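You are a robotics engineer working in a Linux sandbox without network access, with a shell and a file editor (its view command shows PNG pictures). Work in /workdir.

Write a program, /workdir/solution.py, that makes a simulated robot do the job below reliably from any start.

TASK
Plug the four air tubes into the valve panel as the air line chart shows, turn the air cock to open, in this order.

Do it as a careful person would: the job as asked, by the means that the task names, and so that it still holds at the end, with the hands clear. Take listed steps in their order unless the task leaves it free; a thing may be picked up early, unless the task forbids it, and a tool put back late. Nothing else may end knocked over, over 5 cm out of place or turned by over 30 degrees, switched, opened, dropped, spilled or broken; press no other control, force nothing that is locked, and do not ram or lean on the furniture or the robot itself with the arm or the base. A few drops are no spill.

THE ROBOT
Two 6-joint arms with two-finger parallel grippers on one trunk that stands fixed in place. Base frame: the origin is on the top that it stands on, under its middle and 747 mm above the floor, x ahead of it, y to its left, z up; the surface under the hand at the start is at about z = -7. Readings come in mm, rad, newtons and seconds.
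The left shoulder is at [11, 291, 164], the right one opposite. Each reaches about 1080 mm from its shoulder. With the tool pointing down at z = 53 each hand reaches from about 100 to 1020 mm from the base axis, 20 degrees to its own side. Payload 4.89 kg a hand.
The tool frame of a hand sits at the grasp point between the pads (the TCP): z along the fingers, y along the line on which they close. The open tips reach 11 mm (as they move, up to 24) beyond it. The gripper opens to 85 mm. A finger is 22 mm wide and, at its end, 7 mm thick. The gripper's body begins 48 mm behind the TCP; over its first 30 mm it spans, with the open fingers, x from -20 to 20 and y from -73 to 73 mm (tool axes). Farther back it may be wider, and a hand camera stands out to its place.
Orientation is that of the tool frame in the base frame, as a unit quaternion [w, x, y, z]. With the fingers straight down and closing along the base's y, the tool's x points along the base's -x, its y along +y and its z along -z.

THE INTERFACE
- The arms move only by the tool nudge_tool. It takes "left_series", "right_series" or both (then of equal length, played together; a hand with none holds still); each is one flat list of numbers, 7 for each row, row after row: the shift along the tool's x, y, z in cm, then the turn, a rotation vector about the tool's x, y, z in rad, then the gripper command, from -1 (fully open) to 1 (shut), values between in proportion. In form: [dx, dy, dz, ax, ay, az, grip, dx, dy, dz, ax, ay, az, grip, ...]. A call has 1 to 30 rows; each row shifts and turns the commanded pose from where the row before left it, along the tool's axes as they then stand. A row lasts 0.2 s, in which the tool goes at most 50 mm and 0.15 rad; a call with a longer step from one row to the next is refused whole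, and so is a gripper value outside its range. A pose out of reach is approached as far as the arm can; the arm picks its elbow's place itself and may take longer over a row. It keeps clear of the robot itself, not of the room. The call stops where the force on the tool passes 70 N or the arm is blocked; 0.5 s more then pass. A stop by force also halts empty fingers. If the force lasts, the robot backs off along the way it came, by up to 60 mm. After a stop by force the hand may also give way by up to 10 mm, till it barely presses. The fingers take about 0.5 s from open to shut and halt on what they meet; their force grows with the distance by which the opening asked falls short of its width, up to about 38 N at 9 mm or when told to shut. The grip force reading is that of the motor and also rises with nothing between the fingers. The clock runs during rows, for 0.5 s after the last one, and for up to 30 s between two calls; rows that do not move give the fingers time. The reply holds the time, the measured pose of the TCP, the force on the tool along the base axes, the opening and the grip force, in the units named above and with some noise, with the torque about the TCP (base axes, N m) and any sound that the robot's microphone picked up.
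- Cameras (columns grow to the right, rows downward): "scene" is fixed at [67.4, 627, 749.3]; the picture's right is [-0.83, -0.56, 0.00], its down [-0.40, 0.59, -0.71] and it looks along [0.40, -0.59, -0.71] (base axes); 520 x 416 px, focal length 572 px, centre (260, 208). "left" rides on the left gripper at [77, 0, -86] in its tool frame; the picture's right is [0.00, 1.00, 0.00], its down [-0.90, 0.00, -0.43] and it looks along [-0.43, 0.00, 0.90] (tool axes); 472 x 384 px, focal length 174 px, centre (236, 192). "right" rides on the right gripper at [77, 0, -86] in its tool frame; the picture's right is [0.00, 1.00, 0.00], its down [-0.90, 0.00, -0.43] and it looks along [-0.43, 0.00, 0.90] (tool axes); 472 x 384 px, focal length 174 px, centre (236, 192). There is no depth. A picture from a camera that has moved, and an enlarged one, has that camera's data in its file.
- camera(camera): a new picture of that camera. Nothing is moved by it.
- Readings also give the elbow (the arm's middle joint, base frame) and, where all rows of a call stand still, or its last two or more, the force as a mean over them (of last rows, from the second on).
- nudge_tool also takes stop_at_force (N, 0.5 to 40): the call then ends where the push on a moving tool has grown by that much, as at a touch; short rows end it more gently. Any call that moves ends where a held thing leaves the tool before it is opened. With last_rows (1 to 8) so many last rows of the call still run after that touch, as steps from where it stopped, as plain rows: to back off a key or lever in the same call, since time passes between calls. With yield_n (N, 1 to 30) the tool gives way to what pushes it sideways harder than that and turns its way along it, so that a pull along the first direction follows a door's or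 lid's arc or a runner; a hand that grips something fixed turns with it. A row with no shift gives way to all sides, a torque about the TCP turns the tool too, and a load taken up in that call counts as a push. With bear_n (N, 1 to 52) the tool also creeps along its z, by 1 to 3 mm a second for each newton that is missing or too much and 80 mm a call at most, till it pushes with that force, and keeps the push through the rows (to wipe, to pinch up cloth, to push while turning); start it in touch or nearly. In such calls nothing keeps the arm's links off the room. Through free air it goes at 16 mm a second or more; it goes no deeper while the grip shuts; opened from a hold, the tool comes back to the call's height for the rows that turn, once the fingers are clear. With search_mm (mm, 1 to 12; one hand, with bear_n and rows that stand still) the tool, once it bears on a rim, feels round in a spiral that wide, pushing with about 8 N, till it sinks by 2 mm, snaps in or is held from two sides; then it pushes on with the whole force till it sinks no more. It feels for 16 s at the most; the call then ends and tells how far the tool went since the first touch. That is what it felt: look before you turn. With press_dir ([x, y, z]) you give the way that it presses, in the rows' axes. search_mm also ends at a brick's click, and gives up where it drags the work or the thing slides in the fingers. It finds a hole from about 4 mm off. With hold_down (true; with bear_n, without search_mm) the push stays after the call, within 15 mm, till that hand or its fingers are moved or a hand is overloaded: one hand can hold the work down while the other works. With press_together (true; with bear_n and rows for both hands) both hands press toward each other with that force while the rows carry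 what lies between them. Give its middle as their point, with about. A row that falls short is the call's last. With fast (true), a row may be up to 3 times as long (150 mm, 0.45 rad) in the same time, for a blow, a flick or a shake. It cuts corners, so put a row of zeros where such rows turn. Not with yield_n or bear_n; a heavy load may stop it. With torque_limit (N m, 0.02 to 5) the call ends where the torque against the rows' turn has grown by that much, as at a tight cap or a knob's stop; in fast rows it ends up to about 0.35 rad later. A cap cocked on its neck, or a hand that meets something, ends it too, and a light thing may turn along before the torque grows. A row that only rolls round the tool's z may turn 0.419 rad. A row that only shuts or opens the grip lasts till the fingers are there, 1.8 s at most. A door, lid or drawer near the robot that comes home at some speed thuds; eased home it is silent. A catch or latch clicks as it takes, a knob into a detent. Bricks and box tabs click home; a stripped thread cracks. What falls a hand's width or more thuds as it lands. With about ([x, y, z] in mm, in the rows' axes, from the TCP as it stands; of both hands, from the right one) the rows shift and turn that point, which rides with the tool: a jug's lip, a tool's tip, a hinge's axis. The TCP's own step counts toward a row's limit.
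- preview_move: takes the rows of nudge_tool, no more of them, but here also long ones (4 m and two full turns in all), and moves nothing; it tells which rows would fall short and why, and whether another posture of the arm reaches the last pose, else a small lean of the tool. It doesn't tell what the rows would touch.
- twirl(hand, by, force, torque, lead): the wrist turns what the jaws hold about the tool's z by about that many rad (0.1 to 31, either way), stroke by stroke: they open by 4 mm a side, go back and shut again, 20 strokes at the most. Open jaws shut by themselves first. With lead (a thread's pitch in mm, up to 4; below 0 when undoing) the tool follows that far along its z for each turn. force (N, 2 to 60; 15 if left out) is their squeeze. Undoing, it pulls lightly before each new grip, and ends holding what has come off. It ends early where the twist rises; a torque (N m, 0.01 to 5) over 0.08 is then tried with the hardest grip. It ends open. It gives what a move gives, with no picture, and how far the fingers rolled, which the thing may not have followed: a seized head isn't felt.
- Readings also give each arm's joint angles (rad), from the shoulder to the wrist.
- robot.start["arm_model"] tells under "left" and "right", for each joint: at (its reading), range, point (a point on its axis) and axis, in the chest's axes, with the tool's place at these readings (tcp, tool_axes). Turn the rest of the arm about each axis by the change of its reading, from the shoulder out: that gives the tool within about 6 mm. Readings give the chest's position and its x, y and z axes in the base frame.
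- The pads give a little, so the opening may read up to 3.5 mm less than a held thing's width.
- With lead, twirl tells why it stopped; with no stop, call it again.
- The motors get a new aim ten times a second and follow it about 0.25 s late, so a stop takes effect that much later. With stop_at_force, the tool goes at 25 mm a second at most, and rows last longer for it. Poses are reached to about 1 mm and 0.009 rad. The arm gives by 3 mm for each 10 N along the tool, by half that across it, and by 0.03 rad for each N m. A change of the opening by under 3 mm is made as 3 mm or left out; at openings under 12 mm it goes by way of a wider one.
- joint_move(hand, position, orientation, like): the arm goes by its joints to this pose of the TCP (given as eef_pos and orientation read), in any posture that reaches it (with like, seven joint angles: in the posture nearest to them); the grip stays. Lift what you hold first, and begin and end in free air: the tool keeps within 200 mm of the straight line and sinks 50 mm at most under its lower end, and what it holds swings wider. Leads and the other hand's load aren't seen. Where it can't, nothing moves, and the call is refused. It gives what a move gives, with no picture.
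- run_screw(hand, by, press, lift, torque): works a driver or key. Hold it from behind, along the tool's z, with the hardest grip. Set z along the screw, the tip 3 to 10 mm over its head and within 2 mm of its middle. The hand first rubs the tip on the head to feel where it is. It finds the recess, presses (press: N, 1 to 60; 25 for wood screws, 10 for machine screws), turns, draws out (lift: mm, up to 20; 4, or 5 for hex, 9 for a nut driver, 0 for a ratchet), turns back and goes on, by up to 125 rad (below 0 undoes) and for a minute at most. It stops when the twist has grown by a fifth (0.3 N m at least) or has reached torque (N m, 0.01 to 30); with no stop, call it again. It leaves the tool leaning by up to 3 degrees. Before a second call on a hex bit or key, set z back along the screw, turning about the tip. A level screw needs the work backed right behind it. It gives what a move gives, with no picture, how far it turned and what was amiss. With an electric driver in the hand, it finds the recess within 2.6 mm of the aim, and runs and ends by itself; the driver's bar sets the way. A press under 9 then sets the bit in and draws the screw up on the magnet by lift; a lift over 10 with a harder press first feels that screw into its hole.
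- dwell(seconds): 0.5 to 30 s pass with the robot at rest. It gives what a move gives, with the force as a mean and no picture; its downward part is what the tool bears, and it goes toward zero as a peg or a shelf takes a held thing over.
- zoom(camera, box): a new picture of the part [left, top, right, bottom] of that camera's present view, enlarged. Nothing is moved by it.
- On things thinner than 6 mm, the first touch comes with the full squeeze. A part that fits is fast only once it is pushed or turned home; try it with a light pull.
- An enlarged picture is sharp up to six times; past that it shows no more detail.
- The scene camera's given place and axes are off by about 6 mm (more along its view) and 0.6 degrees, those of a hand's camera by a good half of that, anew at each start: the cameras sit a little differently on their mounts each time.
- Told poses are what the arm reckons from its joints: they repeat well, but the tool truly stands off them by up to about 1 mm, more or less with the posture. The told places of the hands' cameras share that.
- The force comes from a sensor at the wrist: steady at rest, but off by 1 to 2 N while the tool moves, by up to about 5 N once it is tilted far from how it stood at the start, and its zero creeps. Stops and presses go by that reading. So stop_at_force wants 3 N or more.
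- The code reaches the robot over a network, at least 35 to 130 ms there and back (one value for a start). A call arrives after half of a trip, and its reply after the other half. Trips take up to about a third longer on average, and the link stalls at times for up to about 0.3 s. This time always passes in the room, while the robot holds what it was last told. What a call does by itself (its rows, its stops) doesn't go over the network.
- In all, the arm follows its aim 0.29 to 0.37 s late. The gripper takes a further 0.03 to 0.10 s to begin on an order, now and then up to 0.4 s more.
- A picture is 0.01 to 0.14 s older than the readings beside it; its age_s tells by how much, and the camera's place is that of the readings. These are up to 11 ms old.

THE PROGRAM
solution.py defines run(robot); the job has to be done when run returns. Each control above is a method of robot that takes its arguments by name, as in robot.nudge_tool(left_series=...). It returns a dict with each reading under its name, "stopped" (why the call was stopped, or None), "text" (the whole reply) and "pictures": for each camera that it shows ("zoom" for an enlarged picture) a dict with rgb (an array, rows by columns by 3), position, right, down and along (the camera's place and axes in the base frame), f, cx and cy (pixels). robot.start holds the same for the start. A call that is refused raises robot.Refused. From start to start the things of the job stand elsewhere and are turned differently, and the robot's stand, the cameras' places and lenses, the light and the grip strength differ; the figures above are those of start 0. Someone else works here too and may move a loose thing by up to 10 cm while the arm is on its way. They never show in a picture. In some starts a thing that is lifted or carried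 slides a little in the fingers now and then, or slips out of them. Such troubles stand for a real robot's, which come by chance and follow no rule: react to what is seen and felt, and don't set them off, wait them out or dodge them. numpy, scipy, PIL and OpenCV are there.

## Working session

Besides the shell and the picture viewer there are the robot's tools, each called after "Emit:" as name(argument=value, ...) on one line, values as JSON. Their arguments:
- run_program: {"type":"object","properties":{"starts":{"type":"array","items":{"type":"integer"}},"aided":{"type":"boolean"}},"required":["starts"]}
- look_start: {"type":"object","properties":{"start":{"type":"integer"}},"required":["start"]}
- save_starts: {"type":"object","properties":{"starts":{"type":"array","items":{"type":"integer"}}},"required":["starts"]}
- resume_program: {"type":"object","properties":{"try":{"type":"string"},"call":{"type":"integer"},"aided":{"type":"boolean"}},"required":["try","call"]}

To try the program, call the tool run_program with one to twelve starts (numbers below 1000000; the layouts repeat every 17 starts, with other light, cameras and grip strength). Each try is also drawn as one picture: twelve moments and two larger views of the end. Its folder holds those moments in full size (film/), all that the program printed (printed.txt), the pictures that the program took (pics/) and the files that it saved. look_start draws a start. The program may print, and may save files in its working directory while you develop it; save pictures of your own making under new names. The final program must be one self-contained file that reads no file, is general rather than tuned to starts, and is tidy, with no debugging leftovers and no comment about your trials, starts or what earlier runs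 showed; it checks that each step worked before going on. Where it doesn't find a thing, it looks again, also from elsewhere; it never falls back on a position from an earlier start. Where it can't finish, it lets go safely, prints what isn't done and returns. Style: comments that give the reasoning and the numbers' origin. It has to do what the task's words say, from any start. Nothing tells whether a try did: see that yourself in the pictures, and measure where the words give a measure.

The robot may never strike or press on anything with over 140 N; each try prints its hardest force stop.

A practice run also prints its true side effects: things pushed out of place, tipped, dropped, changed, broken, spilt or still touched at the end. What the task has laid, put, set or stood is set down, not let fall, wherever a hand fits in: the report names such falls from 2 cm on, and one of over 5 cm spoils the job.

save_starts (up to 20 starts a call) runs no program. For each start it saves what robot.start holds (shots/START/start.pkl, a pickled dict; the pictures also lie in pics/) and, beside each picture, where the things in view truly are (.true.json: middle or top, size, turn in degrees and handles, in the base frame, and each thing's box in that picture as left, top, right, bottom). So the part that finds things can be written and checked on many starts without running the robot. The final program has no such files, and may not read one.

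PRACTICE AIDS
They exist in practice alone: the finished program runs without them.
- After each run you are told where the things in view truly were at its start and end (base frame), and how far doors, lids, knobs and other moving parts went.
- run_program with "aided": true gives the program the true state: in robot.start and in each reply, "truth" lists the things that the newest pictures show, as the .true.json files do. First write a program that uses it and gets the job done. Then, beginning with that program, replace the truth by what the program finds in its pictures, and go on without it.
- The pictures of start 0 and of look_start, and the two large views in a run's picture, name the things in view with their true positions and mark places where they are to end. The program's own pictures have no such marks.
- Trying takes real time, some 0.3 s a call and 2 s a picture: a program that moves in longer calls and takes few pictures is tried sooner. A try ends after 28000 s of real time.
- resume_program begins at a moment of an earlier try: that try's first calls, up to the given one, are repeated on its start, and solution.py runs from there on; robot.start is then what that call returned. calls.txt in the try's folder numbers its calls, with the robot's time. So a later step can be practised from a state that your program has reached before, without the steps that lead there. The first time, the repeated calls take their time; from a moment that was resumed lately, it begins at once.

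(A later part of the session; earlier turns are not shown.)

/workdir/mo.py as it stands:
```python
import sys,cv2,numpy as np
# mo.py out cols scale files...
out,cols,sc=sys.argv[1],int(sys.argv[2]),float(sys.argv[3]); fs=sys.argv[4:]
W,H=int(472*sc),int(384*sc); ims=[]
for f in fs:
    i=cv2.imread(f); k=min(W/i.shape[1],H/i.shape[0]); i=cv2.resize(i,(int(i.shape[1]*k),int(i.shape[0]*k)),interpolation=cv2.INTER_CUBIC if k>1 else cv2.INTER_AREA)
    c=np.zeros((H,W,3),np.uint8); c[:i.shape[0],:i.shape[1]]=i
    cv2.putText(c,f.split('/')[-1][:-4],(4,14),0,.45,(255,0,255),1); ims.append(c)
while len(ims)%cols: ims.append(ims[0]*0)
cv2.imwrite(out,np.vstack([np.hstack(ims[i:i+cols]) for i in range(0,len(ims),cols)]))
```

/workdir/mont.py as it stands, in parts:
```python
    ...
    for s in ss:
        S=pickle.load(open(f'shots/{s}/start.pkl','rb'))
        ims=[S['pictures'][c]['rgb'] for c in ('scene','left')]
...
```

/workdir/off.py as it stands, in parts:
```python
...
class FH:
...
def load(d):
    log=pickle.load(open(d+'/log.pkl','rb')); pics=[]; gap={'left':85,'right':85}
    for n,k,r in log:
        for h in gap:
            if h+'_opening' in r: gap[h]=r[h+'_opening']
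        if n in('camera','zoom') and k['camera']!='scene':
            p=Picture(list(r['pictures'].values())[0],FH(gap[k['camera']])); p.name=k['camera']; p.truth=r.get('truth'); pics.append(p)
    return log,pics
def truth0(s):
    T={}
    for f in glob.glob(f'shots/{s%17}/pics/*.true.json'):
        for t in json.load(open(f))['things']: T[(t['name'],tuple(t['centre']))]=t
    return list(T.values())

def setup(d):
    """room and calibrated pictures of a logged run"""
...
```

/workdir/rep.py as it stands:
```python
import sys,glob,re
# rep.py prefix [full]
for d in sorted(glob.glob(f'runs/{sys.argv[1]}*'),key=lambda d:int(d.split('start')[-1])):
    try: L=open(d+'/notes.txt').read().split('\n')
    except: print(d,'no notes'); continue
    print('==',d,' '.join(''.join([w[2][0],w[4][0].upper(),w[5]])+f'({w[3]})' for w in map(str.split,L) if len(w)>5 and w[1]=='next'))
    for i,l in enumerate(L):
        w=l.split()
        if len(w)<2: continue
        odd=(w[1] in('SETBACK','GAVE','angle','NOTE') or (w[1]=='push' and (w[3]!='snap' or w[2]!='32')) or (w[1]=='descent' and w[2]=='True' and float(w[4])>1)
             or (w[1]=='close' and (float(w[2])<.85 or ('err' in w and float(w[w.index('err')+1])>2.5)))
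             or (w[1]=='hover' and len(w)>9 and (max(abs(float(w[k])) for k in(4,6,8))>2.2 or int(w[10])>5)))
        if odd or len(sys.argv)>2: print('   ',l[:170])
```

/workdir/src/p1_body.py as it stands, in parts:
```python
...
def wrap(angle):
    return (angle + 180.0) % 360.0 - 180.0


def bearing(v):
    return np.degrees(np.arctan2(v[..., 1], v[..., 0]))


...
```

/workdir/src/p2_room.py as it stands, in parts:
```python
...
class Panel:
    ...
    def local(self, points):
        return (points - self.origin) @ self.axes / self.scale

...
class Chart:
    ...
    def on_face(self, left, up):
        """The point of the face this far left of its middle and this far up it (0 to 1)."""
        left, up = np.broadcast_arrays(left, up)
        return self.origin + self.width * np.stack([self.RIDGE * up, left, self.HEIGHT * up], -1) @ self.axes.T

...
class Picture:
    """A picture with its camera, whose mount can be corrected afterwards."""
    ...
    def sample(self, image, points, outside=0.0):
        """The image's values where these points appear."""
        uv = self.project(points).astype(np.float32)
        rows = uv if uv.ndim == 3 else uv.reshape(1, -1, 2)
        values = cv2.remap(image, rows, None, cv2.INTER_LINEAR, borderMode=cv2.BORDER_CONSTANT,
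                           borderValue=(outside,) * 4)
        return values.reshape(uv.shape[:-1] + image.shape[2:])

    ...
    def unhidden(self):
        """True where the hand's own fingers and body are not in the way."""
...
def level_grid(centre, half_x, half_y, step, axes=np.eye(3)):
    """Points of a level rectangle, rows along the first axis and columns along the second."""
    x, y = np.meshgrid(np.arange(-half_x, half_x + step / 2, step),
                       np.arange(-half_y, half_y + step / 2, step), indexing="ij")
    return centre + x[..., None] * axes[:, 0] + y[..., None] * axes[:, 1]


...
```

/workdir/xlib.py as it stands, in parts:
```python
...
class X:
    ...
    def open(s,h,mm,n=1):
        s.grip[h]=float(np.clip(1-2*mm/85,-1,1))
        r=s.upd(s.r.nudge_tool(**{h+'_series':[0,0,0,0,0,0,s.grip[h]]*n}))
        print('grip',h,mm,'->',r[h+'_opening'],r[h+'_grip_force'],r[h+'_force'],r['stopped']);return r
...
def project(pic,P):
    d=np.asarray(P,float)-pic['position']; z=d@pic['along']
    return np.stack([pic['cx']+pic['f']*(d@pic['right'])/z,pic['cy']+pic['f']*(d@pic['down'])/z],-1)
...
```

```bash
cd /workdir && python rep.py 012 && cat runs/012_start1/calls.txt | tail -8 && python - <<'E'
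import pickle
log=pickle.load(open('runs/012_start1/log.pkl','rb'))
for i,(n,k,r) in enumerate(log):
    if r.get('stopped') or 'short' in r['text']:
        print(i,n,r['text'][:1500],'\n')
log=pickle.load(open('runs/012_start11/log.pkl','rb'))
for i,(n,k,r) in enumerate(log):
    if 'short' in r['text']:
        print(i,n,r['text'][:1500],'\n')
E
```

```text
== runs/012_start1 rL3(-4) rRD(56)
    57 SETBACK the right hand did not arrive: stopped in row 9 (right hand): the arm was blocked (forearm on something outside); the commanded pose is now the measured one
    58 GAVE UP the right hand did not arrive: stopped in row 2 (right hand): the arm was blocked; the commanded pose is now the measured one
== runs/012_start3 bL1(-2) yR2(-15) bRC(54) rL3(-3) rRD(56) gLB(-25) gR4(53) gR4(55) gR4(20) gR4(50) gL4(34)
    180 SETBACK the right hand did not arrive: stopped in row 20 (right hand): the force on the tool passed its limit at 70 N (the readings are from after the stop); the comm
    187 SETBACK the right hand did not arrive: stopped in row 19 (right hand): the force on the tool passed its limit at 91 N (the readings are from after the stop); the comm
    197 close -0.0 [ -3.8 287.2  -6.6] 0.0 err 163.3 dz 2.5 ang 134
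    197 SETBACK the green plug is not where it was seen
    211 SETBACK the right hand did not arrive: stopped in row 6 (right hand): the force on the tool passed its limit at 114 N (the readings are from after the stop); the comm
    224 SETBACK the left hand did not arrive: stopped in row 16 (left hand): the force on the tool passed its limit at 119 N (the readings are from after the stop); the comma
    248 GAVE UP no loose plug was found where a hand can take it
== runs/012_start6 bL1(-4) bRC(51) bRC(17) yR2(-10) rRD(-9) rL3(56) bLC(8) gLB(-10) bLC(-28) bRC(-61) gR4(55) bLC(-84)
    58 SETBACK the right hand did not arrive: stopped in row 12 (right hand): the arm was blocked (forearm on something outside); the commanded pose is now the measured one
    65 SETBACK the right hand did not arrive: stopped in row 16 (right hand): the arm was blocked (forearm on something outside); the commanded pose is now the measured one
    137 SETBACK the left hand did not arrive: it fell short
    167 SETBACK the left hand did not arrive: it fell short
    175 SETBACK the right hand did not arrive: stopped in row 16 (right hand): the arm was blocked (forearm on something outside); the commanded pose is now the measured one
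    205 SETBACK the left hand did not arrive: it fell short
    205 GAVE UP the left hand did not arrive: it fell short
== runs/012_start9 gR4(-10) gLB(50) bRC(-8) bL1(58) yR2(-2) yLA(55) rL3(-5) rRD(53)
    113 push 32 None [0.1, -0.2, -5.8] 8.3 0.2 0.7 
    114 push 52 snap [-0.4, 4.1, -9.9] 18.1 1.5 -3.4 : it sank and bears again, or is held from
    208 angle 87.75
== runs/012_start11 bL1(-2) bL1(-1) bRC(-15) bL1(51) yR2(-22) yLA(48)
    35 SETBACK the left hand did not arrive: it fell short
    44 SETBACK the left hand did not arrive: it fell short
    112 push 32 None [-1.5, -1.5, -4.9] 7.4 -1.6 0.8 
    113 push 52 snap [3.2, 2.4, -8.7] 16.1 2.0 -0.6 ): it sank and bears again, or is held fro
    137 GAVE UP the left hand did not arrive: stopped in row 4 (left hand): the arm was blocked (arm near the robot's body); the commanded pose is now the measured one
== runs/012_start12 bRC(-16) gR4(-14) gR4(-65) rRD(-19) yR2(-27) gLB(-19)
    53 SETBACK no room for the right hand at the green plug
    62 SETBACK no room for the right hand at the green plug
    117 push 32 None [2.2, 2.1, -7.8] 10.7 2.5 -1.0 : it sank and bears again, or is held from
    118 push 52 None [1.3, 0.8, -1.3] 11.6 4.0 -1.2 : it sank and bears again, or is held from
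    118 SETBACK the green plug did not click into port B
    147 GAVE UP no loose plug was found where a hand can take it
52 92.1 s zoom
53 94.5 s nudge_tool
54 94.6 s zoom
55 94.7 s zoom
56 101.2 s nudge_tool
57 103.5 s nudge_tool
58 104.5 s nudge_tool
59 104.6 s camera
40 nudge_tool time_s: 68.0
left_eef_pos: [456.6, 110.8, 22.9]
left_orientation: [-0.212, 0.77, 0.512, 0.317]
left_force: [0.6, 2.4, 3.7]
left_torque: [-0.45, 0.11, -0.05]
left_opening: 18.4
left_grip_force: 0.1
left_joint angles: [0.717, 0.532, 0.0, 1.932, 2.157, 2.3, -1.131]
left_elbow: [218.0, 272.9, 530.0]
right_eef_pos: [360.2, -379.7, 400.6]
right_orientation: [-0.001, -0.001, 1.0, 0.0]
right_force: [0.1, 1.0, 0.5]
right_torque: [-0.14, 0.02, 0.0]
right_opening: 85.1
right_grip_force: 0.1
right_joint angles: [-0.325, -0.504, 0.0, 1.799, 1.293, 1.571, -0.326]
right_elbow: [-132.1, -348.2, 536.0]
left joints allow a turn about the tool's z of: [1.92, -4.189]
chest position: [0.0, -0.0, 164.0]
chest axes: [[1.0, 0.0, 0.0], [0.0, 1.0, 0.0], [0.0, 0.0, 1.0]]
stopped in row 11 (left hand): the force on the tool changed by as much as was asked; the commanded pose now lies on the row's line, as far along as the tool got 

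47 nudge_tool time_s: 83.2
left_eef_pos: [262.8, 31.5, 70.5]
left_orientation: [0.008, 0.893, 0.015, -0.449]
left_force: [-1.1, 0.9, 1.0]
left_mean force: [-1.26, 0.85, 11.01]
left_torque: [-0.1, -0.05, 0.14]
left_opening: 13.7
left_grip_force: 39.8
left_joint angles: [0.52, 0.428, 0.0, 1.871, 1.445, 1.134, -2.789]
left_elbow: [209.1, 326.0, 551.0]
right_eef_pos: [360.2, -379.7, 400.6]
right_orientation: [-0.001, -0.001, 1.0, 0.0]
right_force: [0.1, 0.9, 0.6]
right_mean force: [0.23, 0.92, 0.56]
right_torque: [-0.12, 0.02, 0.0]
right_opening: 85.1
right_grip_force: 0.0
right_joint angles: [-0.325, -0.504, 0.0, 1.799, 1.293, 1.571, -0.326]
right_elbow: [-132.1, -348.2, 536.0]
left joints allow a turn about the tool's z of: [0.175, -5.76]
the left tool went since the first touch: [1.9, 0.0, -11.8]
chest position: [0.0, -0.0, 164.0]
chest axes: [[1.0, 0.0, 0.0], [0.0, 1.0, 0.0], [0.0, 0.0, 1.0]]
heard: snap
stopped in row 3 (left hand): it sank and bears again, or is held from two sides; the commanded pose is now the measured one 

57 nudge_tool time_s: 103.5
left_eef_pos: [359.8, 380.1, 399.5]
left_orientation: [0.0, 0.0, 1.0, 0.0]
left_force: [0.5, -0.3, 0.0]
left_torque: [0.05, 0.06, 0.02]
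left_opening: 85.1
left_grip_force: 0.0
left_joint angles: [-0.326, -0.506, 0.0, 1.805, 1.297, 1.571, -0.325]
left_elbow: [-133.1, 346.8, 536.1]
right_eef_pos: [300.6, -304.4, 285.3]
right_orientation: [-0.012, -0.365, 0.921, -0.137]
right_force: [0.9, 0.9, 0.4]
right_torque: [-0.1, 0.14, -0.05]
right_opening: 85.1
right_grip_force: 0.1
right_joint angles: [0.188, -0.602, 0.0, 2.171, 1.599, 1.845, -0.571]
right_elbow: [-178.1, -458.0, 513.9]
right joints allow a turn about the tool's z of: [3.491, -2.443]
the right forearm leant on something, up to 107 N
chest position: [0.0, 0.1, 164.0]
chest axes: [[1.0, -0.0001, 0.0001], [0.0001, 1.0, -0.0006], [-0.0001, 0.0006, 1.0]]
hardest press of base, trunk or arm so far: 75 N
stops so far: 1
stopped in row 9 (right hand): the arm was blocked (forearm on something outside); the commanded pose is now the measured one 

58 nudge_tool time_s: 104.5
left_eef_pos: [360.0, 380.2, 399.6]
left_orientation: [0.0, 0.0, 1.0, 0.0]
left_force: [0.6, -0.1, 0.0]
left_torque: [0.02, 0.06, 0.02]
left_opening: 85.1
left_grip_force: 0.0
left_joint angles: [-0.326, -0.506, 0.0, 1.803, 1.297, 1.571, -0.326]
left_elbow: [-133.1, 346.8, 536.1]
right_eef_pos: [302.4, -302.7, 285.7]
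right_orientation: [-0.012, -0.36, 0.923, -0.136]
right_force: [0.2, 1.3, 0.8]
right_torque: [-0.13, 0.04, -0.04]
right_opening: 85.1
right_grip_force: 0.0
right_joint angles: [0.192, -0.593, 0.0, 2.164, 1.597, 1.843, -0.557]
right_elbow: [-175.0, -457.9, 515.8]
right joints allow a turn about the tool's z of: [3.491, -2.443]
the right forearm leant on something, up to 58 N
chest position: [0.0, -0.0, 164.0]
chest axes: [[1.0, 0.0, 0.0], [0.0, 1.0, -0.0002], [0.0, 0.0002, 1.0]]
hardest press of base, trunk or arm so far: 75 N
stops so far: 2
stopped in row 2 (right hand): the arm was blocked; the commanded pose is now the measured one 

35 nudge_tool time_s: 63.0
left_eef_pos: [186.6, 272.0, 172.9]
left_orientation: [-0.206, 0.44, 0.859, -0.162]
left_force: [0.0, -0.2, 0.7]
left_torque: [0.06, -0.01, 0.0]
left_opening: 85.1
left_grip_force: 0.1
left_joint angles: [-0.038, -0.56, 0.0, 2.368, 1.285, 1.494, -1.005]
left_elbow: [-165.1, 405.1, 523.8]
left hand out of reach, approached as far as the arm can: row 9 (row 9: the arm would meet the robot's body; short by 28.0 mm and 0.105 rad)
right_eef_pos: [358.2, -379.3, 400.3]
right_orientation: [0.0, 0.003, 1.0, -0.002]
right_force: [0.0, 0.8, -0.3]
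right_torque: [-0.1, 0.0, -0.01]
right_opening: 85.1
right_grip_force: 0.1
right_joint angles: [-0.323, -0.51, 0.0, 1.803, 1.295, 1.574, -0.318]
right_elbow: [-135.1, -347.9, 535.1]
left joints allow a turn about the tool's z of: [0.0, -1.396]
chest position: [-0.1, -0.1, 164.0]
chest axes: [[1.0, 0.0, 0.0], [0.0, 1.0, 0.0], [0.0, 0.0, 1.0]] 

42 nudge_tool time_s: 78.4
left_eef_pos: [187.7, 290.2, 195.0]
left_orientation: [-0.222, 0.443, 0.85, -0.178]
left_force: [1.0, -0.4, 0.7]
left_torque: [0.06, 0.13, -0.03]
left_opening: 85.1
left_grip_force: 0.0
left_joint angles: [-0.12, -0.562, 0.0, 2.316, 1.178, 1.529, -1.093]
left_elbow: [-164.0, 386.0, 524.0]
left hand out of reach, approached as far as the arm can: row 12 (row 12: the arm would meet the robot's body; short by 4.0 mm and 0.017 rad)
right_eef_pos: [358.2, -379.3, 400.3]
right_orientation: [0.0, 0.003, 1.0, -0.002]
right_force: [-0.3, 0.7, -0.1]
right_torque: [-0.08, -0.03, -0.01]
right_opening: 85.1
right_grip_force: 0.1
right_joint angles: [-0.323, -0.51, 0.0, 1.803, 1.295, 1.574, -0.318]
right_elbow: [-135.1, -347.9, 535.1]
left joints allow a turn about the tool's z of: [0.0, -1.92]
chest position: [-0.1, -0.1, 164.0]
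chest axes: [[1.0, 0.0, 0.0], [0.0, 1.0, 0.0], [0.0, 0.0, 1.0]] 

44 nudge_tool time_s: 80.1
left_eef_pos: [187.2, 290.5, 194.3]
left_orientation: [-0.222, 0.445, 0.85, -0.174]
left_force: [-0.1, 0.6, 0.6]
left_torque: [-0.04, -0.01, 0.05]
left_opening: 18.4
left_grip_force: 0.1
left_joint angles: [-0.112, -0.562, 0.0, 2.318, 1.183, 1.534, -1.087]
left_elbow: [-165.2, 387.9, 524.0]
left hand out of reach, approached as far as the arm can: row 1 (row 1: the arm would meet the robot's body; short by 26.0 mm and 0.105 rad)
right_eef_pos: [358.2, -379.3, 400.3]
right_orientation: [0.0, 0.003, 1.0, -0.002]
right_force: [0.0, 0.4, -0.2]
right_torque: [-0.05, 0.02, -0.01]
right_opening: 85.1
right_grip_force: 0.1
right_joint angles: [-0.323, -0.51, 0.0, 1.803, 1.295, 1.574, -0.318]
right_elbow: [-135.1, -347.9, 535.1]
left joints allow a turn about the tool's z of: [1.92, -1.571]
chest position: [-0.1, -0.1, 164.0]
chest axes: [[1.0, 0.0, 0.0], [0.0, 1.0, 0.0], [0.0, 0.0, 1.0]] 
```

View /workdir/runs/012_start1/film.png

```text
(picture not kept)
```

```bash
cd /workdir && ls shots/1/pics && python -c "
import json
d=json.load(open('shots/1/pics/000_scene.true.json'))
print(d.keys())
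for t in d['things']: print({k:v for k,v in t.items() if k!='corners'})
" && python mo.py v/a.png 6 0.62 $(for i in $(seq 0 16); do echo shots/$i/pics/000_scene.png; done)
```

```text
000_left.json
000_left.png
000_left.true.json
000_right.json
000_right.png
000_right.true.json
000_scene.json
000_scene.png
000_scene.true.json
dict_keys(['time_s', 'things'])
{'name': 'blue air tube', 'centre': [383.0, -87.0, 2.0], 'top_z': 5.0, 'box': [245, 181, 329, 285]}
{'name': 'blue air plug', 'centre': [372.0, 114.0, 5.0], 'size': [14.0, 14.0, 40.0], 'yaw': -174.0, 'tilt': 90, 'foot_top_z': [-3.0, 12.0], 'box': [235, 284, 249, 303]}
{'name': 'blue air plug', 'centre': [371.0, -288.0, 5.0], 'size': [14.0, 14.0, 40.0], 'yaw': -6.0, 'tilt': 90, 'foot_top_z': [-3.0, 12.0], 'box': [326, 172, 338, 184]}
{'name': 'yellow air tube', 'centre': [339.0, -10.0, 2.0], 'top_z': 5.0, 'box': [232, 211, 348, 319]}
{'name': 'yellow air plug', 'centre': [357.0, 190.0, 5.0], 'size': [14.0, 14.0, 40.0], 'yaw': -1.0, 'tilt': 90, 'foot_top_z': [-3.0, 12.0], 'box': [218, 317, 236, 337]}
{'name': 'yellow air plug', 'centre': [298.0, -204.0, 5.0], 'size': [14.0, 14.0, 40.0], 'yaw': 176.0, 'tilt': 90, 'foot_top_z': [-3.0, 12.0], 'box': [345, 201, 356, 215]}
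{'name': 'red air tube', 'centre': [397.0, -65.0, 4.0], 'top_z': 7.0, 'box': [202, 193, 341, 276]}
{'name': 'red air plug', 'centre': [463.0, 126.0, 5.0], 'size': [14.0, 14.0, 40.0], 'yaw': -20.0, 'tilt': 91, 'foot_top_z': [-5.0, 15.0], 'box': [181, 272, 203, 286]}
{'name': 'red air plug', 'centre': [327.0, -254.0, 5.0], 'size': [14.0, 14.0, 40.0], 'yaw': 159.0, 'tilt': 90, 'foot_top_z': [-5.0, 14.0], 'box': [338, 186, 353, 197]}
{'name': 'green air tube', 'centre': [550.0, 16.0, 2.0], 'top_z': 5.0, 'box': [113, 191, 254, 282]}
{'name': 'green air plug', 'centre': [569.0, 214.0, 5.0], 'size': [14.0, 14.0, 40.0], 'yaw': -177.0, 'tilt': 91, 'foot_top_z': [-3.0, 13.0], 'box': [101, 281, 117, 300]}
{'name': 'green air plug', 'centre': [485.0, -174.0, 5.0], 'size': [14.0, 14.0, 40.0], 'yaw': -26.0, 'tilt': 90, 'foot_top_z': [-3.0, 12.0], 'box': [252, 185, 270, 195]}
{'name': 'air cock', 'centre': [201.0, -233.0, 44.0], 'handles': [[187.0, -230.0, 44.0]], 'moves': 'turns', 'axis': [0.0, 0.0, 1.0], 'pivot': [230.0, -240.0, 44.0], 'now': 0.0, 'shut_open': [0.0, 90.0], 'box': [388, 187, 423, 208]}
{'name': 'air line chart', 'centre': [641.0, -72.0, 132.0], 'size': [424.0, 195.0, 268.0], 'yaw': -105.0, 'tilt': 0, 'foot_top_z': [-2.0, 266.0], 'box': [37, 37, 275, 267]}
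```

View /workdir/v/a.png

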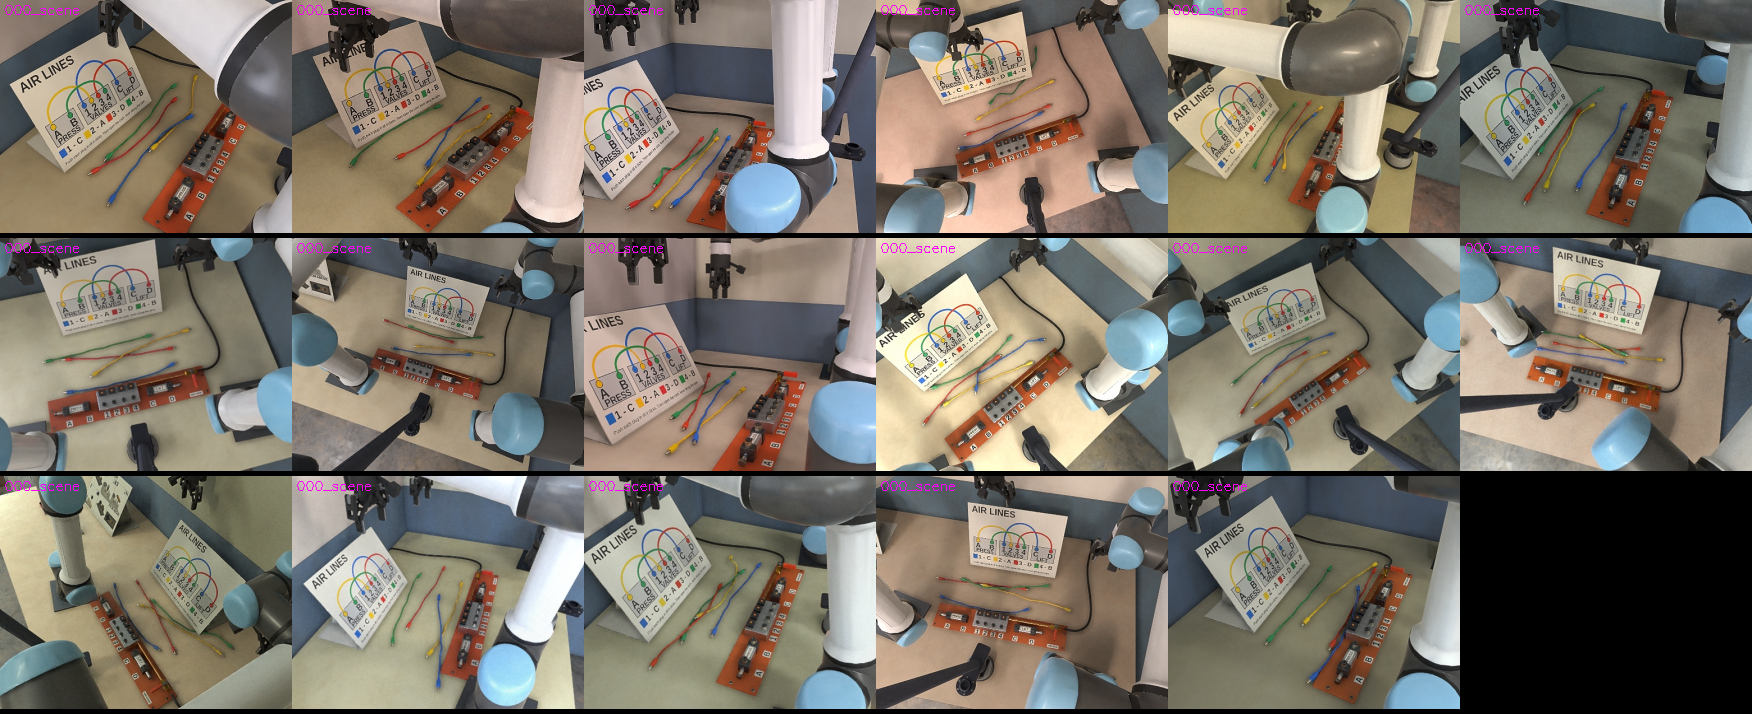

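```bash
cd /workdir && cat > t_wall0.py <<'E'
from off import *
ims=[]
for s in range(17):
    st=pickle.load(open(f'shots/{s}/start.pkl','rb')); T=truth0(s)
    ch=[t for t in T if 'chart' in t['name']][0]; ck=[t for t in T if t['name']=='air cock']
    table=ch['foot_top_z'][0]
    yaw=wrap(ch['yaw']+90)
    if ck: piv=np.array(ck[0]['pivot']); pyaw=bearing(piv-np.array(ck[0]['handles'][0]))
    else: piv=None; pyaw=yaw
    g=level_grid(np.array([300,-150,table]),750,850,4.,np.eye(3))[::-1,::-1]
    acc=np.zeros(g.shape,np.float32)
    for cam in ('left','scene','right'):
        p=Picture(st['pictures'][cam],FH())
        m=(p.unhidden() if cam!='scene' else np.ones(p.rgb.shape[:2])).astype(np.float32)
        w=p.sample(m,g)*(((g-p.at)@p.axes[2])>0); im=p.sample(p.rgb.astype(np.float32),g)
        acc=np.where(w[...,None]>.9,im,acc)
    im=np.ascontiguousarray(acc.astype(np.uint8)[...,::-1])
    for y in (-500,-600,-700): cv2.line(im,(int((700-y)/4),0),(int((700-y)/4),400),(0,255,255),1)
    cv2.putText(im,f'{s} {pyaw:.0f}',(4,14),0,.5,(255,0,255),1); ims.append(im)
    print(s,'chart yaw',yaw,'panel yaw',round(pyaw),piv, st['right_eef_pos'],st['right_elbow'])
while len(ims)%5: ims.append(ims[0]*0)
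cv2.imwrite('v/a.png',np.vstack([np.hstack(ims[i:i+5]) for i in range(0,len(ims),5)]))
E
python t_wall0.py
```

```text
0 chart yaw -5.0 panel yaw 1 [ 291. -228.   37.] [501.9, -320.0, 291.6] [4.9, -409.0, 585.1]
1 chart yaw -15.0 panel yaw -13 [ 230. -240.   44.] [447.1, -338.9, 394.9] [-52.9, -397.2, 573.1]
2 chart yaw 6.0 panel yaw 4 [ 284. -212.   41.] [563.7, -266.0, 395.2] [80.0, -412.1, 589.0]
3 chart yaw 13.0 panel yaw 13 [ 307. -200.   42.] [564.4, -264.4, 358.3] [79.1, -411.9, 589.0]
4 chart yaw 9.0 panel yaw 8 [ 323. -171.   39.] [539.0, -155.5, 329.0] [96.0, -403.1, 586.8]
5 chart yaw -4.0 panel yaw -3 [ 287. -231.   43.] [526.3, -320.2, 389.7] [28.9, -411.0, 588.1]
6 chart yaw 4.0 panel yaw 3 [ 231. -227.   37.] [495.3, -262.7, 296.4] [13.9, -415.1, 587.0]
7 chart yaw 3.0 panel yaw 4 [ 234. -185.   43.] [525.4, -195.6, 332.7] [66.0, -411.8, 588.8]
8 chart yaw -3.0 panel yaw 0 [ 289. -203.   39.] [542.1, -266.1, 290.4] [60.0, -413.0, 588.9]
9 chart yaw 14.0 panel yaw 10 [ 293. -248.   38.] [575.3, -291.3, 293.5] [86.0, -412.9, 588.1]
10 chart yaw 4.0 panel yaw 12 [ 266. -157.   35.] [586.6, -213.4, 288.9] [120.0, -404.9, 584.9]
11 chart yaw 31.0 panel yaw 32 [ 300. -223.   46.] [539.9, -280.4, 363.5] [49.1, -413.2, 589.0]
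12 chart yaw 9.0 panel yaw 12 [ 304. -150.   36.] [529.2, -186.3, 304.6] [74.9, -410.0, 589.0]
13 chart yaw 8.0 panel yaw 8 [ 297. -162.   38.] [548.2, -120.3, 331.7] [120.0, -392.9, 583.9]
14 chart yaw -9.0 panel yaw -8 [ 227. -247.   37.] [623.0, -412.6, 361.2] [115.0, -425.9, 585.1]
15 chart yaw 12.0 panel yaw 12 [ 264. -227.   36.] [466.8, -310.7, 287.4] [-29.0, -407.1, 579.1]
16 chart yaw 4.0 panel yaw 1 [ 293. -197.   42.] [496.3, -261.1, 379.9] [14.1, -416.0, 587.0]
```

View /workdir/v/a.png

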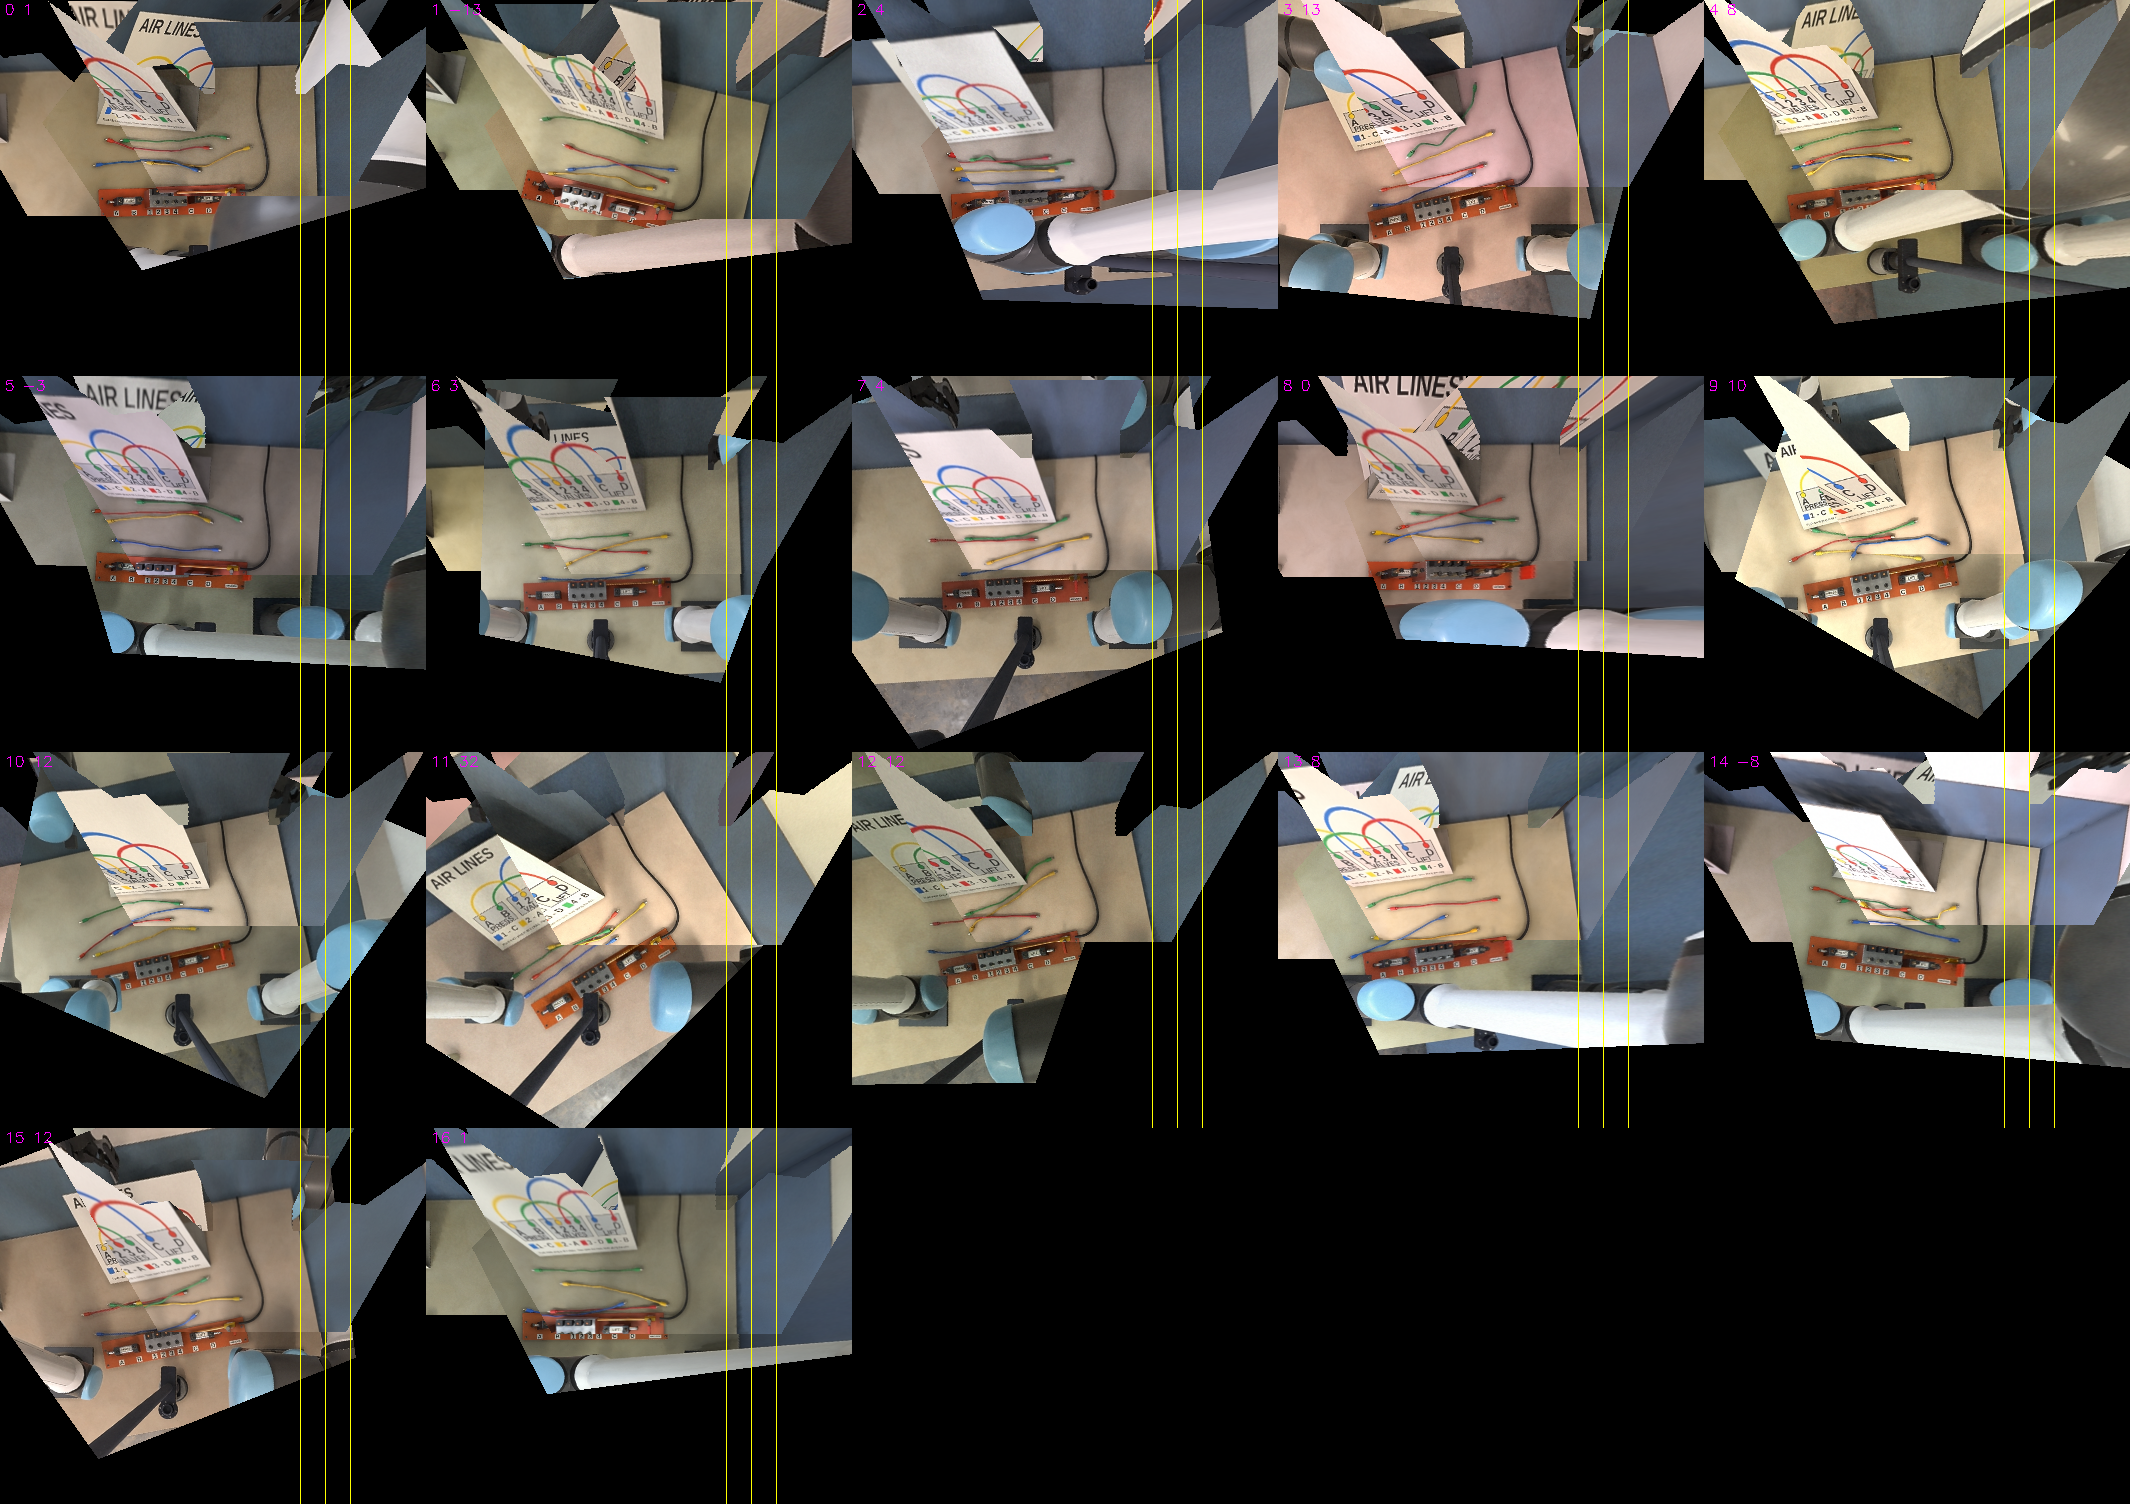

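```bash
cd /workdir && cat runs/012_start12/notes.txt | cut -c1-200; grep -E "seen|next" runs/012_start3/notes.txt | cut -c1-220
```

```text
27 ports 36 0.35 0.17 0.9622785421473518
30 seen [('b', 106, -131, 3), ('g', 383, -286, 18)]
30 next blue -16 right C
34 close 0.99 [-1.2  0.5  4. ] 0.0 err 1.8 dz -1.1 ang 1
36 descent True True -1.3
43 hover true-model away -1.3 side 0.8 up -1.4 tilt 0 nose.away 0
44 push 32 snap [1.9, -0.7, -8.0] 13.3 2.4 0.4 ): it sank and bears again, or is held fro
49 seen [('b', -18, -119, 86), ('y', 322, -286, 14), ('r', 165, -174, -10), ('g', 229, 84, 22), ('g', 381, -284, 22)]
49 next green -14 right 4
53 close 0.96 [-3.7  1.1  2.8] 0.0 err 1.9 dz -1.3 ang 3
53 SETBACK no room for the right hand at the green plug
58 seen [('y', 322, -286, 13), ('y', 166, 90, 12), ('g', 381, -283, 13)]
58 next green -65 right 4
62 close 0.96 [-3.3  0.3  1.4] 0.0 err 1.7 dz -1.2 ang 3
62 SETBACK no room for the right hand at the green plug
67 seen [('b', -14, -119, -31), ('r', 164, -175, -13), ('g', 229, 87, 19)]
67 next red -19 right D
71 close 0.97 [-1.8  1.9  3.6] 0.0 err 2.2 dz -0.8 ang 1
73 descent True True -1.8
79 hover true-model away -1.1 side -0.0 up -1.0 tilt 2 nose.away 0
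80 push 32 snap [2.0, -0.4, -12.9] 15.6 2.0 -0.1 ): it sank and bears again, or is held fro
85 seen [('y', 321, -284, 19), ('g', 380, -283, 9)]
85 next yellow -27 right 2
89 close 0.97 [-1.9 -0.4  0.4] 0.0 err 1.6 dz -1.0 ang 3
91 descent True True -1.5
97 hover true-model away -0.7 side 0.7 up -1.2 tilt 2 nose.away 3
98 push 32 snap [2.1, -0.2, -12.8] 16.0 2.7 0.1 ): it sank and bears again, or is held fro
103 seen [('b', 66, 195, 36), ('g', 229, 86, 19), ('g', 383, -286, 16)]
103 next green -19 left B
108 close 0.96 [-1.3 -0.7  1.8] 0.0 err 0.9 dz -0.5 ang 2
110 descent True True -1.4
116 hover true-model away 0.1 side -0.2 up -1.6 tilt 3 nose.away 0
117 push 32 None [2.2, 2.1, -7.8] 10.7 2.5 -1.0 : it sank and bears again, or is held from
118 push 52 None [1.3, 0.8, -1.3] 11.6 4.0 -1.2 : it sank and bears again, or is held from
118 SETBACK the green plug did not click into port B
129 seen [('b', 69, 188, 33), ('y', 62, 304, 24)]
135 seen [('b', 70, 188, 32), ('y', 58, 305, 21)]
141 seen [('b', 69, 189, 32), ('y', 62, 303, 21)]
147 seen [('b', 69, 189, 33), ('y', 61, 304, 23)]
147 GAVE UP no loose plug was found where a hand can take it
33 seen [('b', 122, -173, 4), ('b', 85, 219, -1), ('y', 194, 109, 1), ('y', 259, -283, 4), ('r', 138, 174, 0), ('r', 145, -223, 6), ('g', 252, 31, 17)]
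33 next blue -2 left 1
55 seen [('y', 195, 109, -2), ('y', 260, -284, 6), ('r', 138, 175, -3), ('r', 145, -224, 4)]
55 next yellow -15 right 2
78 seen [('b', 126, -215, 33), ('y', 174, 241, 42), ('r', 138, 173, 1), ('r', 145, -223, 5), ('g', 252, 30, 11)]
78 next blue 54 right C
99 seen [('y', 174, 241, 41), ('r', 138, 174, 1), ('r', 145, -224, 5), ('g', 252, 31, 15)]
99 next red -3 left 3
121 seen [('y', 201, 249, 30), ('r', 142, -266, 41)]
121 next red 56 right D
143 seen [('y', 200, 247, 30), ('g', 252, 31, 17)]
143 next green -25 left B
166 seen [('y', 173, 264, 35)]
172 seen [('y', 172, 264, 33)]
178 seen [('y', 173, 262, 35), ('g', 194, -89, -3)]
178 next green 53 right 4
186 seen [('g', 176, 21, -22)]
186 next green 55 right 4
193 seen [('g', 182, 25, -19)]
193 next green 20 right 4
197 SETBACK the green plug is not where it was seen
205 seen [('y', 137, 288, 32)]
208 seen [('y', 138, 306, 32), ('g', 277, 147, -6)]
208 next green 50 right 4
219 seen [('y', 125, 292, 33)]
222 seen [('g', 279, 183, 18)]
222 next green 34 left 4
230 seen [('y', 126, 294, 33)]
236 seen [('y', 125, 295, 33)]
242 seen []
248 seen [('y', 126, 295, 34)]
```

View /workdir/runs/012_start12/film.png

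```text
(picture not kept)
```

View /workdir/runs/012_start3/film.png

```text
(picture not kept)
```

```bash
cd /workdir && cat > t_x.py <<'E'
from off import *
log,pics,room,k=setup('runs/012_start12')
c=room.chart.on_face(-0.5,0)
print(room.panel.local(c), room.panel.local(room.chart.origin), room.chart.width)
ims=[]
for i,p in enumerate(pics):
    uv=p.project(c)
    if 20<uv[0]<p.rgb.shape[1]-20 and 20<uv[1]<p.rgb.shape[0]-20 and p.unhidden()[int(uv[1]),int(uv[0])]:
        r=p.f*130/np.linalg.norm(c-p.at)
        if r<80: continue
        M=np.array([[r/200,0,uv[0]-r],[0,r/200,uv[1]-r]])
        im=cv2.warpAffine(p.rgb[...,::-1],M,(400,400),flags=cv2.INTER_CUBIC|cv2.WARP_INVERSE_MAP)
        cv2.putText(im,f'{i}',(4,14),0,.5,(255,0,255),1); ims.append(im)
print(len(ims)); ims=ims[:3]+ims[-9:]
while len(ims)%4: ims.append(ims[0]*0)
cv2.imwrite('v/a.png',np.vstack([np.hstack(ims[i:i+4]) for i in range(0,len(ims),4)]))
last=None
for i,(n,kw,r) in enumerate(log):
    for t in r.get('truth') or []:
        if 'chart' in t['name'] and (t['centre'],t['yaw'])!=last:
            last=(t['centre'],t['yaw']); print(i,n,{k:v for k,v in t.items() if k!='box'})
for s in range(17):
    for t in truth0(s):
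        if 'chart' in t['name']: print(s,{k:v for k,v in t.items() if k not in('box','name')})
for s in (3,12):
    for t in truth0(s):
        if 'green air tube' in t['name']: print(s,t)
E
python t_x.py
```

```text
[ 297.10903308 -171.86732872  -51.8       ] [308.75842309  48.48982007 -51.8       ] 424.68212336416224
14
0 start {'name': 'air line chart', 'centre': [583.0, 226.0, 127.0], 'size': [424.0, 194.0, 268.0], 'yaw': -81.0, 'tilt': 0, 'foot_top_z': [-8.0, 261.0]}
113 nudge_tool {'name': 'air line chart', 'centre': [580.0, 230.0, 127.0], 'size': [424.0, 194.0, 268.0], 'yaw': -82.0, 'tilt': 0, 'foot_top_z': [-8.0, 261.0]}
114 nudge_tool {'name': 'air line chart', 'centre': [489.0, 290.0, 126.0], 'size': [424.0, 194.0, 268.0], 'yaw': -109.0, 'tilt': 0, 'foot_top_z': [-8.0, 260.0]}
115 nudge_tool {'name': 'air line chart', 'centre': [485.0, 294.0, 126.0], 'size': [424.0, 194.0, 268.0], 'yaw': -110.0, 'tilt': 0, 'foot_top_z': [-8.0, 260.0]}
119 nudge_tool {'name': 'air line chart', 'centre': [483.0, 294.0, 126.0], 'size': [424.0, 194.0, 268.0], 'yaw': -110.0, 'tilt': 0, 'foot_top_z': [-8.0, 260.0]}
120 nudge_tool {'name': 'air line chart', 'centre': [541.0, 279.0, 126.0], 'size': [424.0, 194.0, 268.0], 'yaw': -105.0, 'tilt': 0, 'foot_top_z': [-8.0, 260.0]}
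121 nudge_tool {'name': 'air line chart', 'centre': [542.0, 279.0, 126.0], 'size': [424.0, 194.0, 268.0], 'yaw': -105.0, 'tilt': 0, 'foot_top_z': [-8.0, 261.0]}
122 nudge_tool {'name': 'air line chart', 'centre': [543.0, 278.0, 126.0], 'size': [424.0, 194.0, 268.0], 'yaw': -104.0, 'tilt': 0, 'foot_top_z': [-8.0, 261.0]}
123 nudge_tool {'name': 'air line chart', 'centre': [543.0, 278.0, 127.0], 'size': [424.0, 194.0, 268.0], 'yaw': -104.0, 'tilt': 0, 'foot_top_z': [-8.0, 261.0]}
0 {'centre': [630.0, 104.0, 118.0], 'size': [396.0, 182.0, 250.0], 'yaw': -95.0, 'tilt': 0, 'foot_top_z': [-7.0, 243.0]}
1 {'centre': [641.0, -72.0, 132.0], 'size': [424.0, 195.0, 268.0], 'yaw': -105.0, 'tilt': 0, 'foot_top_z': [-2.0, 266.0]}
2 {'centre': [603.0, 119.0, 133.0], 'size': [431.0, 198.0, 272.0], 'yaw': -84.0, 'tilt': 0, 'foot_top_z': [-3.0, 269.0]}
3 {'centre': [599.0, 180.0, 140.0], 'size': [453.0, 208.0, 286.0], 'yaw': -77.0, 'tilt': 0, 'foot_top_z': [-4.0, 283.0]}
4 {'centre': [638.0, 224.0, 126.0], 'size': [422.0, 194.0, 267.0], 'yaw': -81.0, 'tilt': 0, 'foot_top_z': [-7.0, 260.0]}
5 {'centre': [649.0, 63.0, 123.0], 'size': [399.0, 183.0, 252.0], 'yaw': -94.0, 'tilt': 0, 'foot_top_z': [-3.0, 249.0]}
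6 {'centre': [588.0, 31.0, 121.0], 'size': [409.0, 188.0, 259.0], 'yaw': -86.0, 'tilt': 0, 'foot_top_z': [-9.0, 250.0]}
7 {'centre': [548.0, 91.0, 125.0], 'size': [402.0, 184.0, 254.0], 'yaw': -87.0, 'tilt': 0, 'foot_top_z': [-2.0, 252.0]}
8 {'centre': [642.0, 115.0, 130.0], 'size': [435.0, 200.0, 275.0], 'yaw': -93.0, 'tilt': 0, 'foot_top_z': [-7.0, 268.0]}
9 {'centre': [575.0, 117.0, 125.0], 'size': [425.0, 195.0, 269.0], 'yaw': -76.0, 'tilt': 0, 'foot_top_z': [-9.0, 259.0]}
10 {'centre': [579.0, 72.0, 120.0], 'size': [408.0, 187.0, 258.0], 'yaw': -86.0, 'tilt': 0, 'foot_top_z': [-9.0, 249.0]}
11 {'centre': [444.0, 224.0, 141.0], 'size': [446.0, 204.0, 282.0], 'yaw': -59.0, 'tilt': 0, 'foot_top_z': [0.0, 281.0]}
12 {'centre': [583.0, 226.0, 127.0], 'size': [424.0, 194.0, 268.0], 'yaw': -81.0, 'tilt': 0, 'foot_top_z': [-8.0, 261.0]}
13 {'centre': [630.0, 207.0, 118.0], 'size': [392.0, 180.0, 248.0], 'yaw': -82.0, 'tilt': 0, 'foot_top_z': [-6.0, 242.0]}
14 {'centre': [624.0, -27.0, 130.0], 'size': [438.0, 201.0, 277.0], 'yaw': -99.0, 'tilt': 0, 'foot_top_z': [-9.0, 268.0]}
15 {'centre': [546.0, 73.0, 122.0], 'size': [412.0, 189.0, 260.0], 'yaw': -78.0, 'tilt': 0, 'foot_top_z': [-8.0, 252.0]}
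16 {'centre': [642.0, 57.0, 121.0], 'size': [391.0, 179.0, 247.0], 'yaw': -86.0, 'tilt': 0, 'foot_top_z': [-2.0, 245.0]}
3 {'name': 'green air tube', 'centre': [539.0, -1.0, 4.0], 'corners': [[450.0, 138.0, 3.0], [450.0, 138.0, 3.0], [676.0, -98.0, 6.0], [676.0, -98.0, 6.0]], 'top_z': 10.0, 'box': [145, 107, 211, 149]}
12 {'name': 'green air tube', 'centre': [497.0, 64.0, -1.0], 'corners': [[409.0, 218.0, -1.0], [409.0, 218.0, -1.0], [609.0, -72.0, 2.0], [609.0, -72.0, 2.0]], 'top_z': 7.0, 'box': [70, 40, 145, 101]}
```

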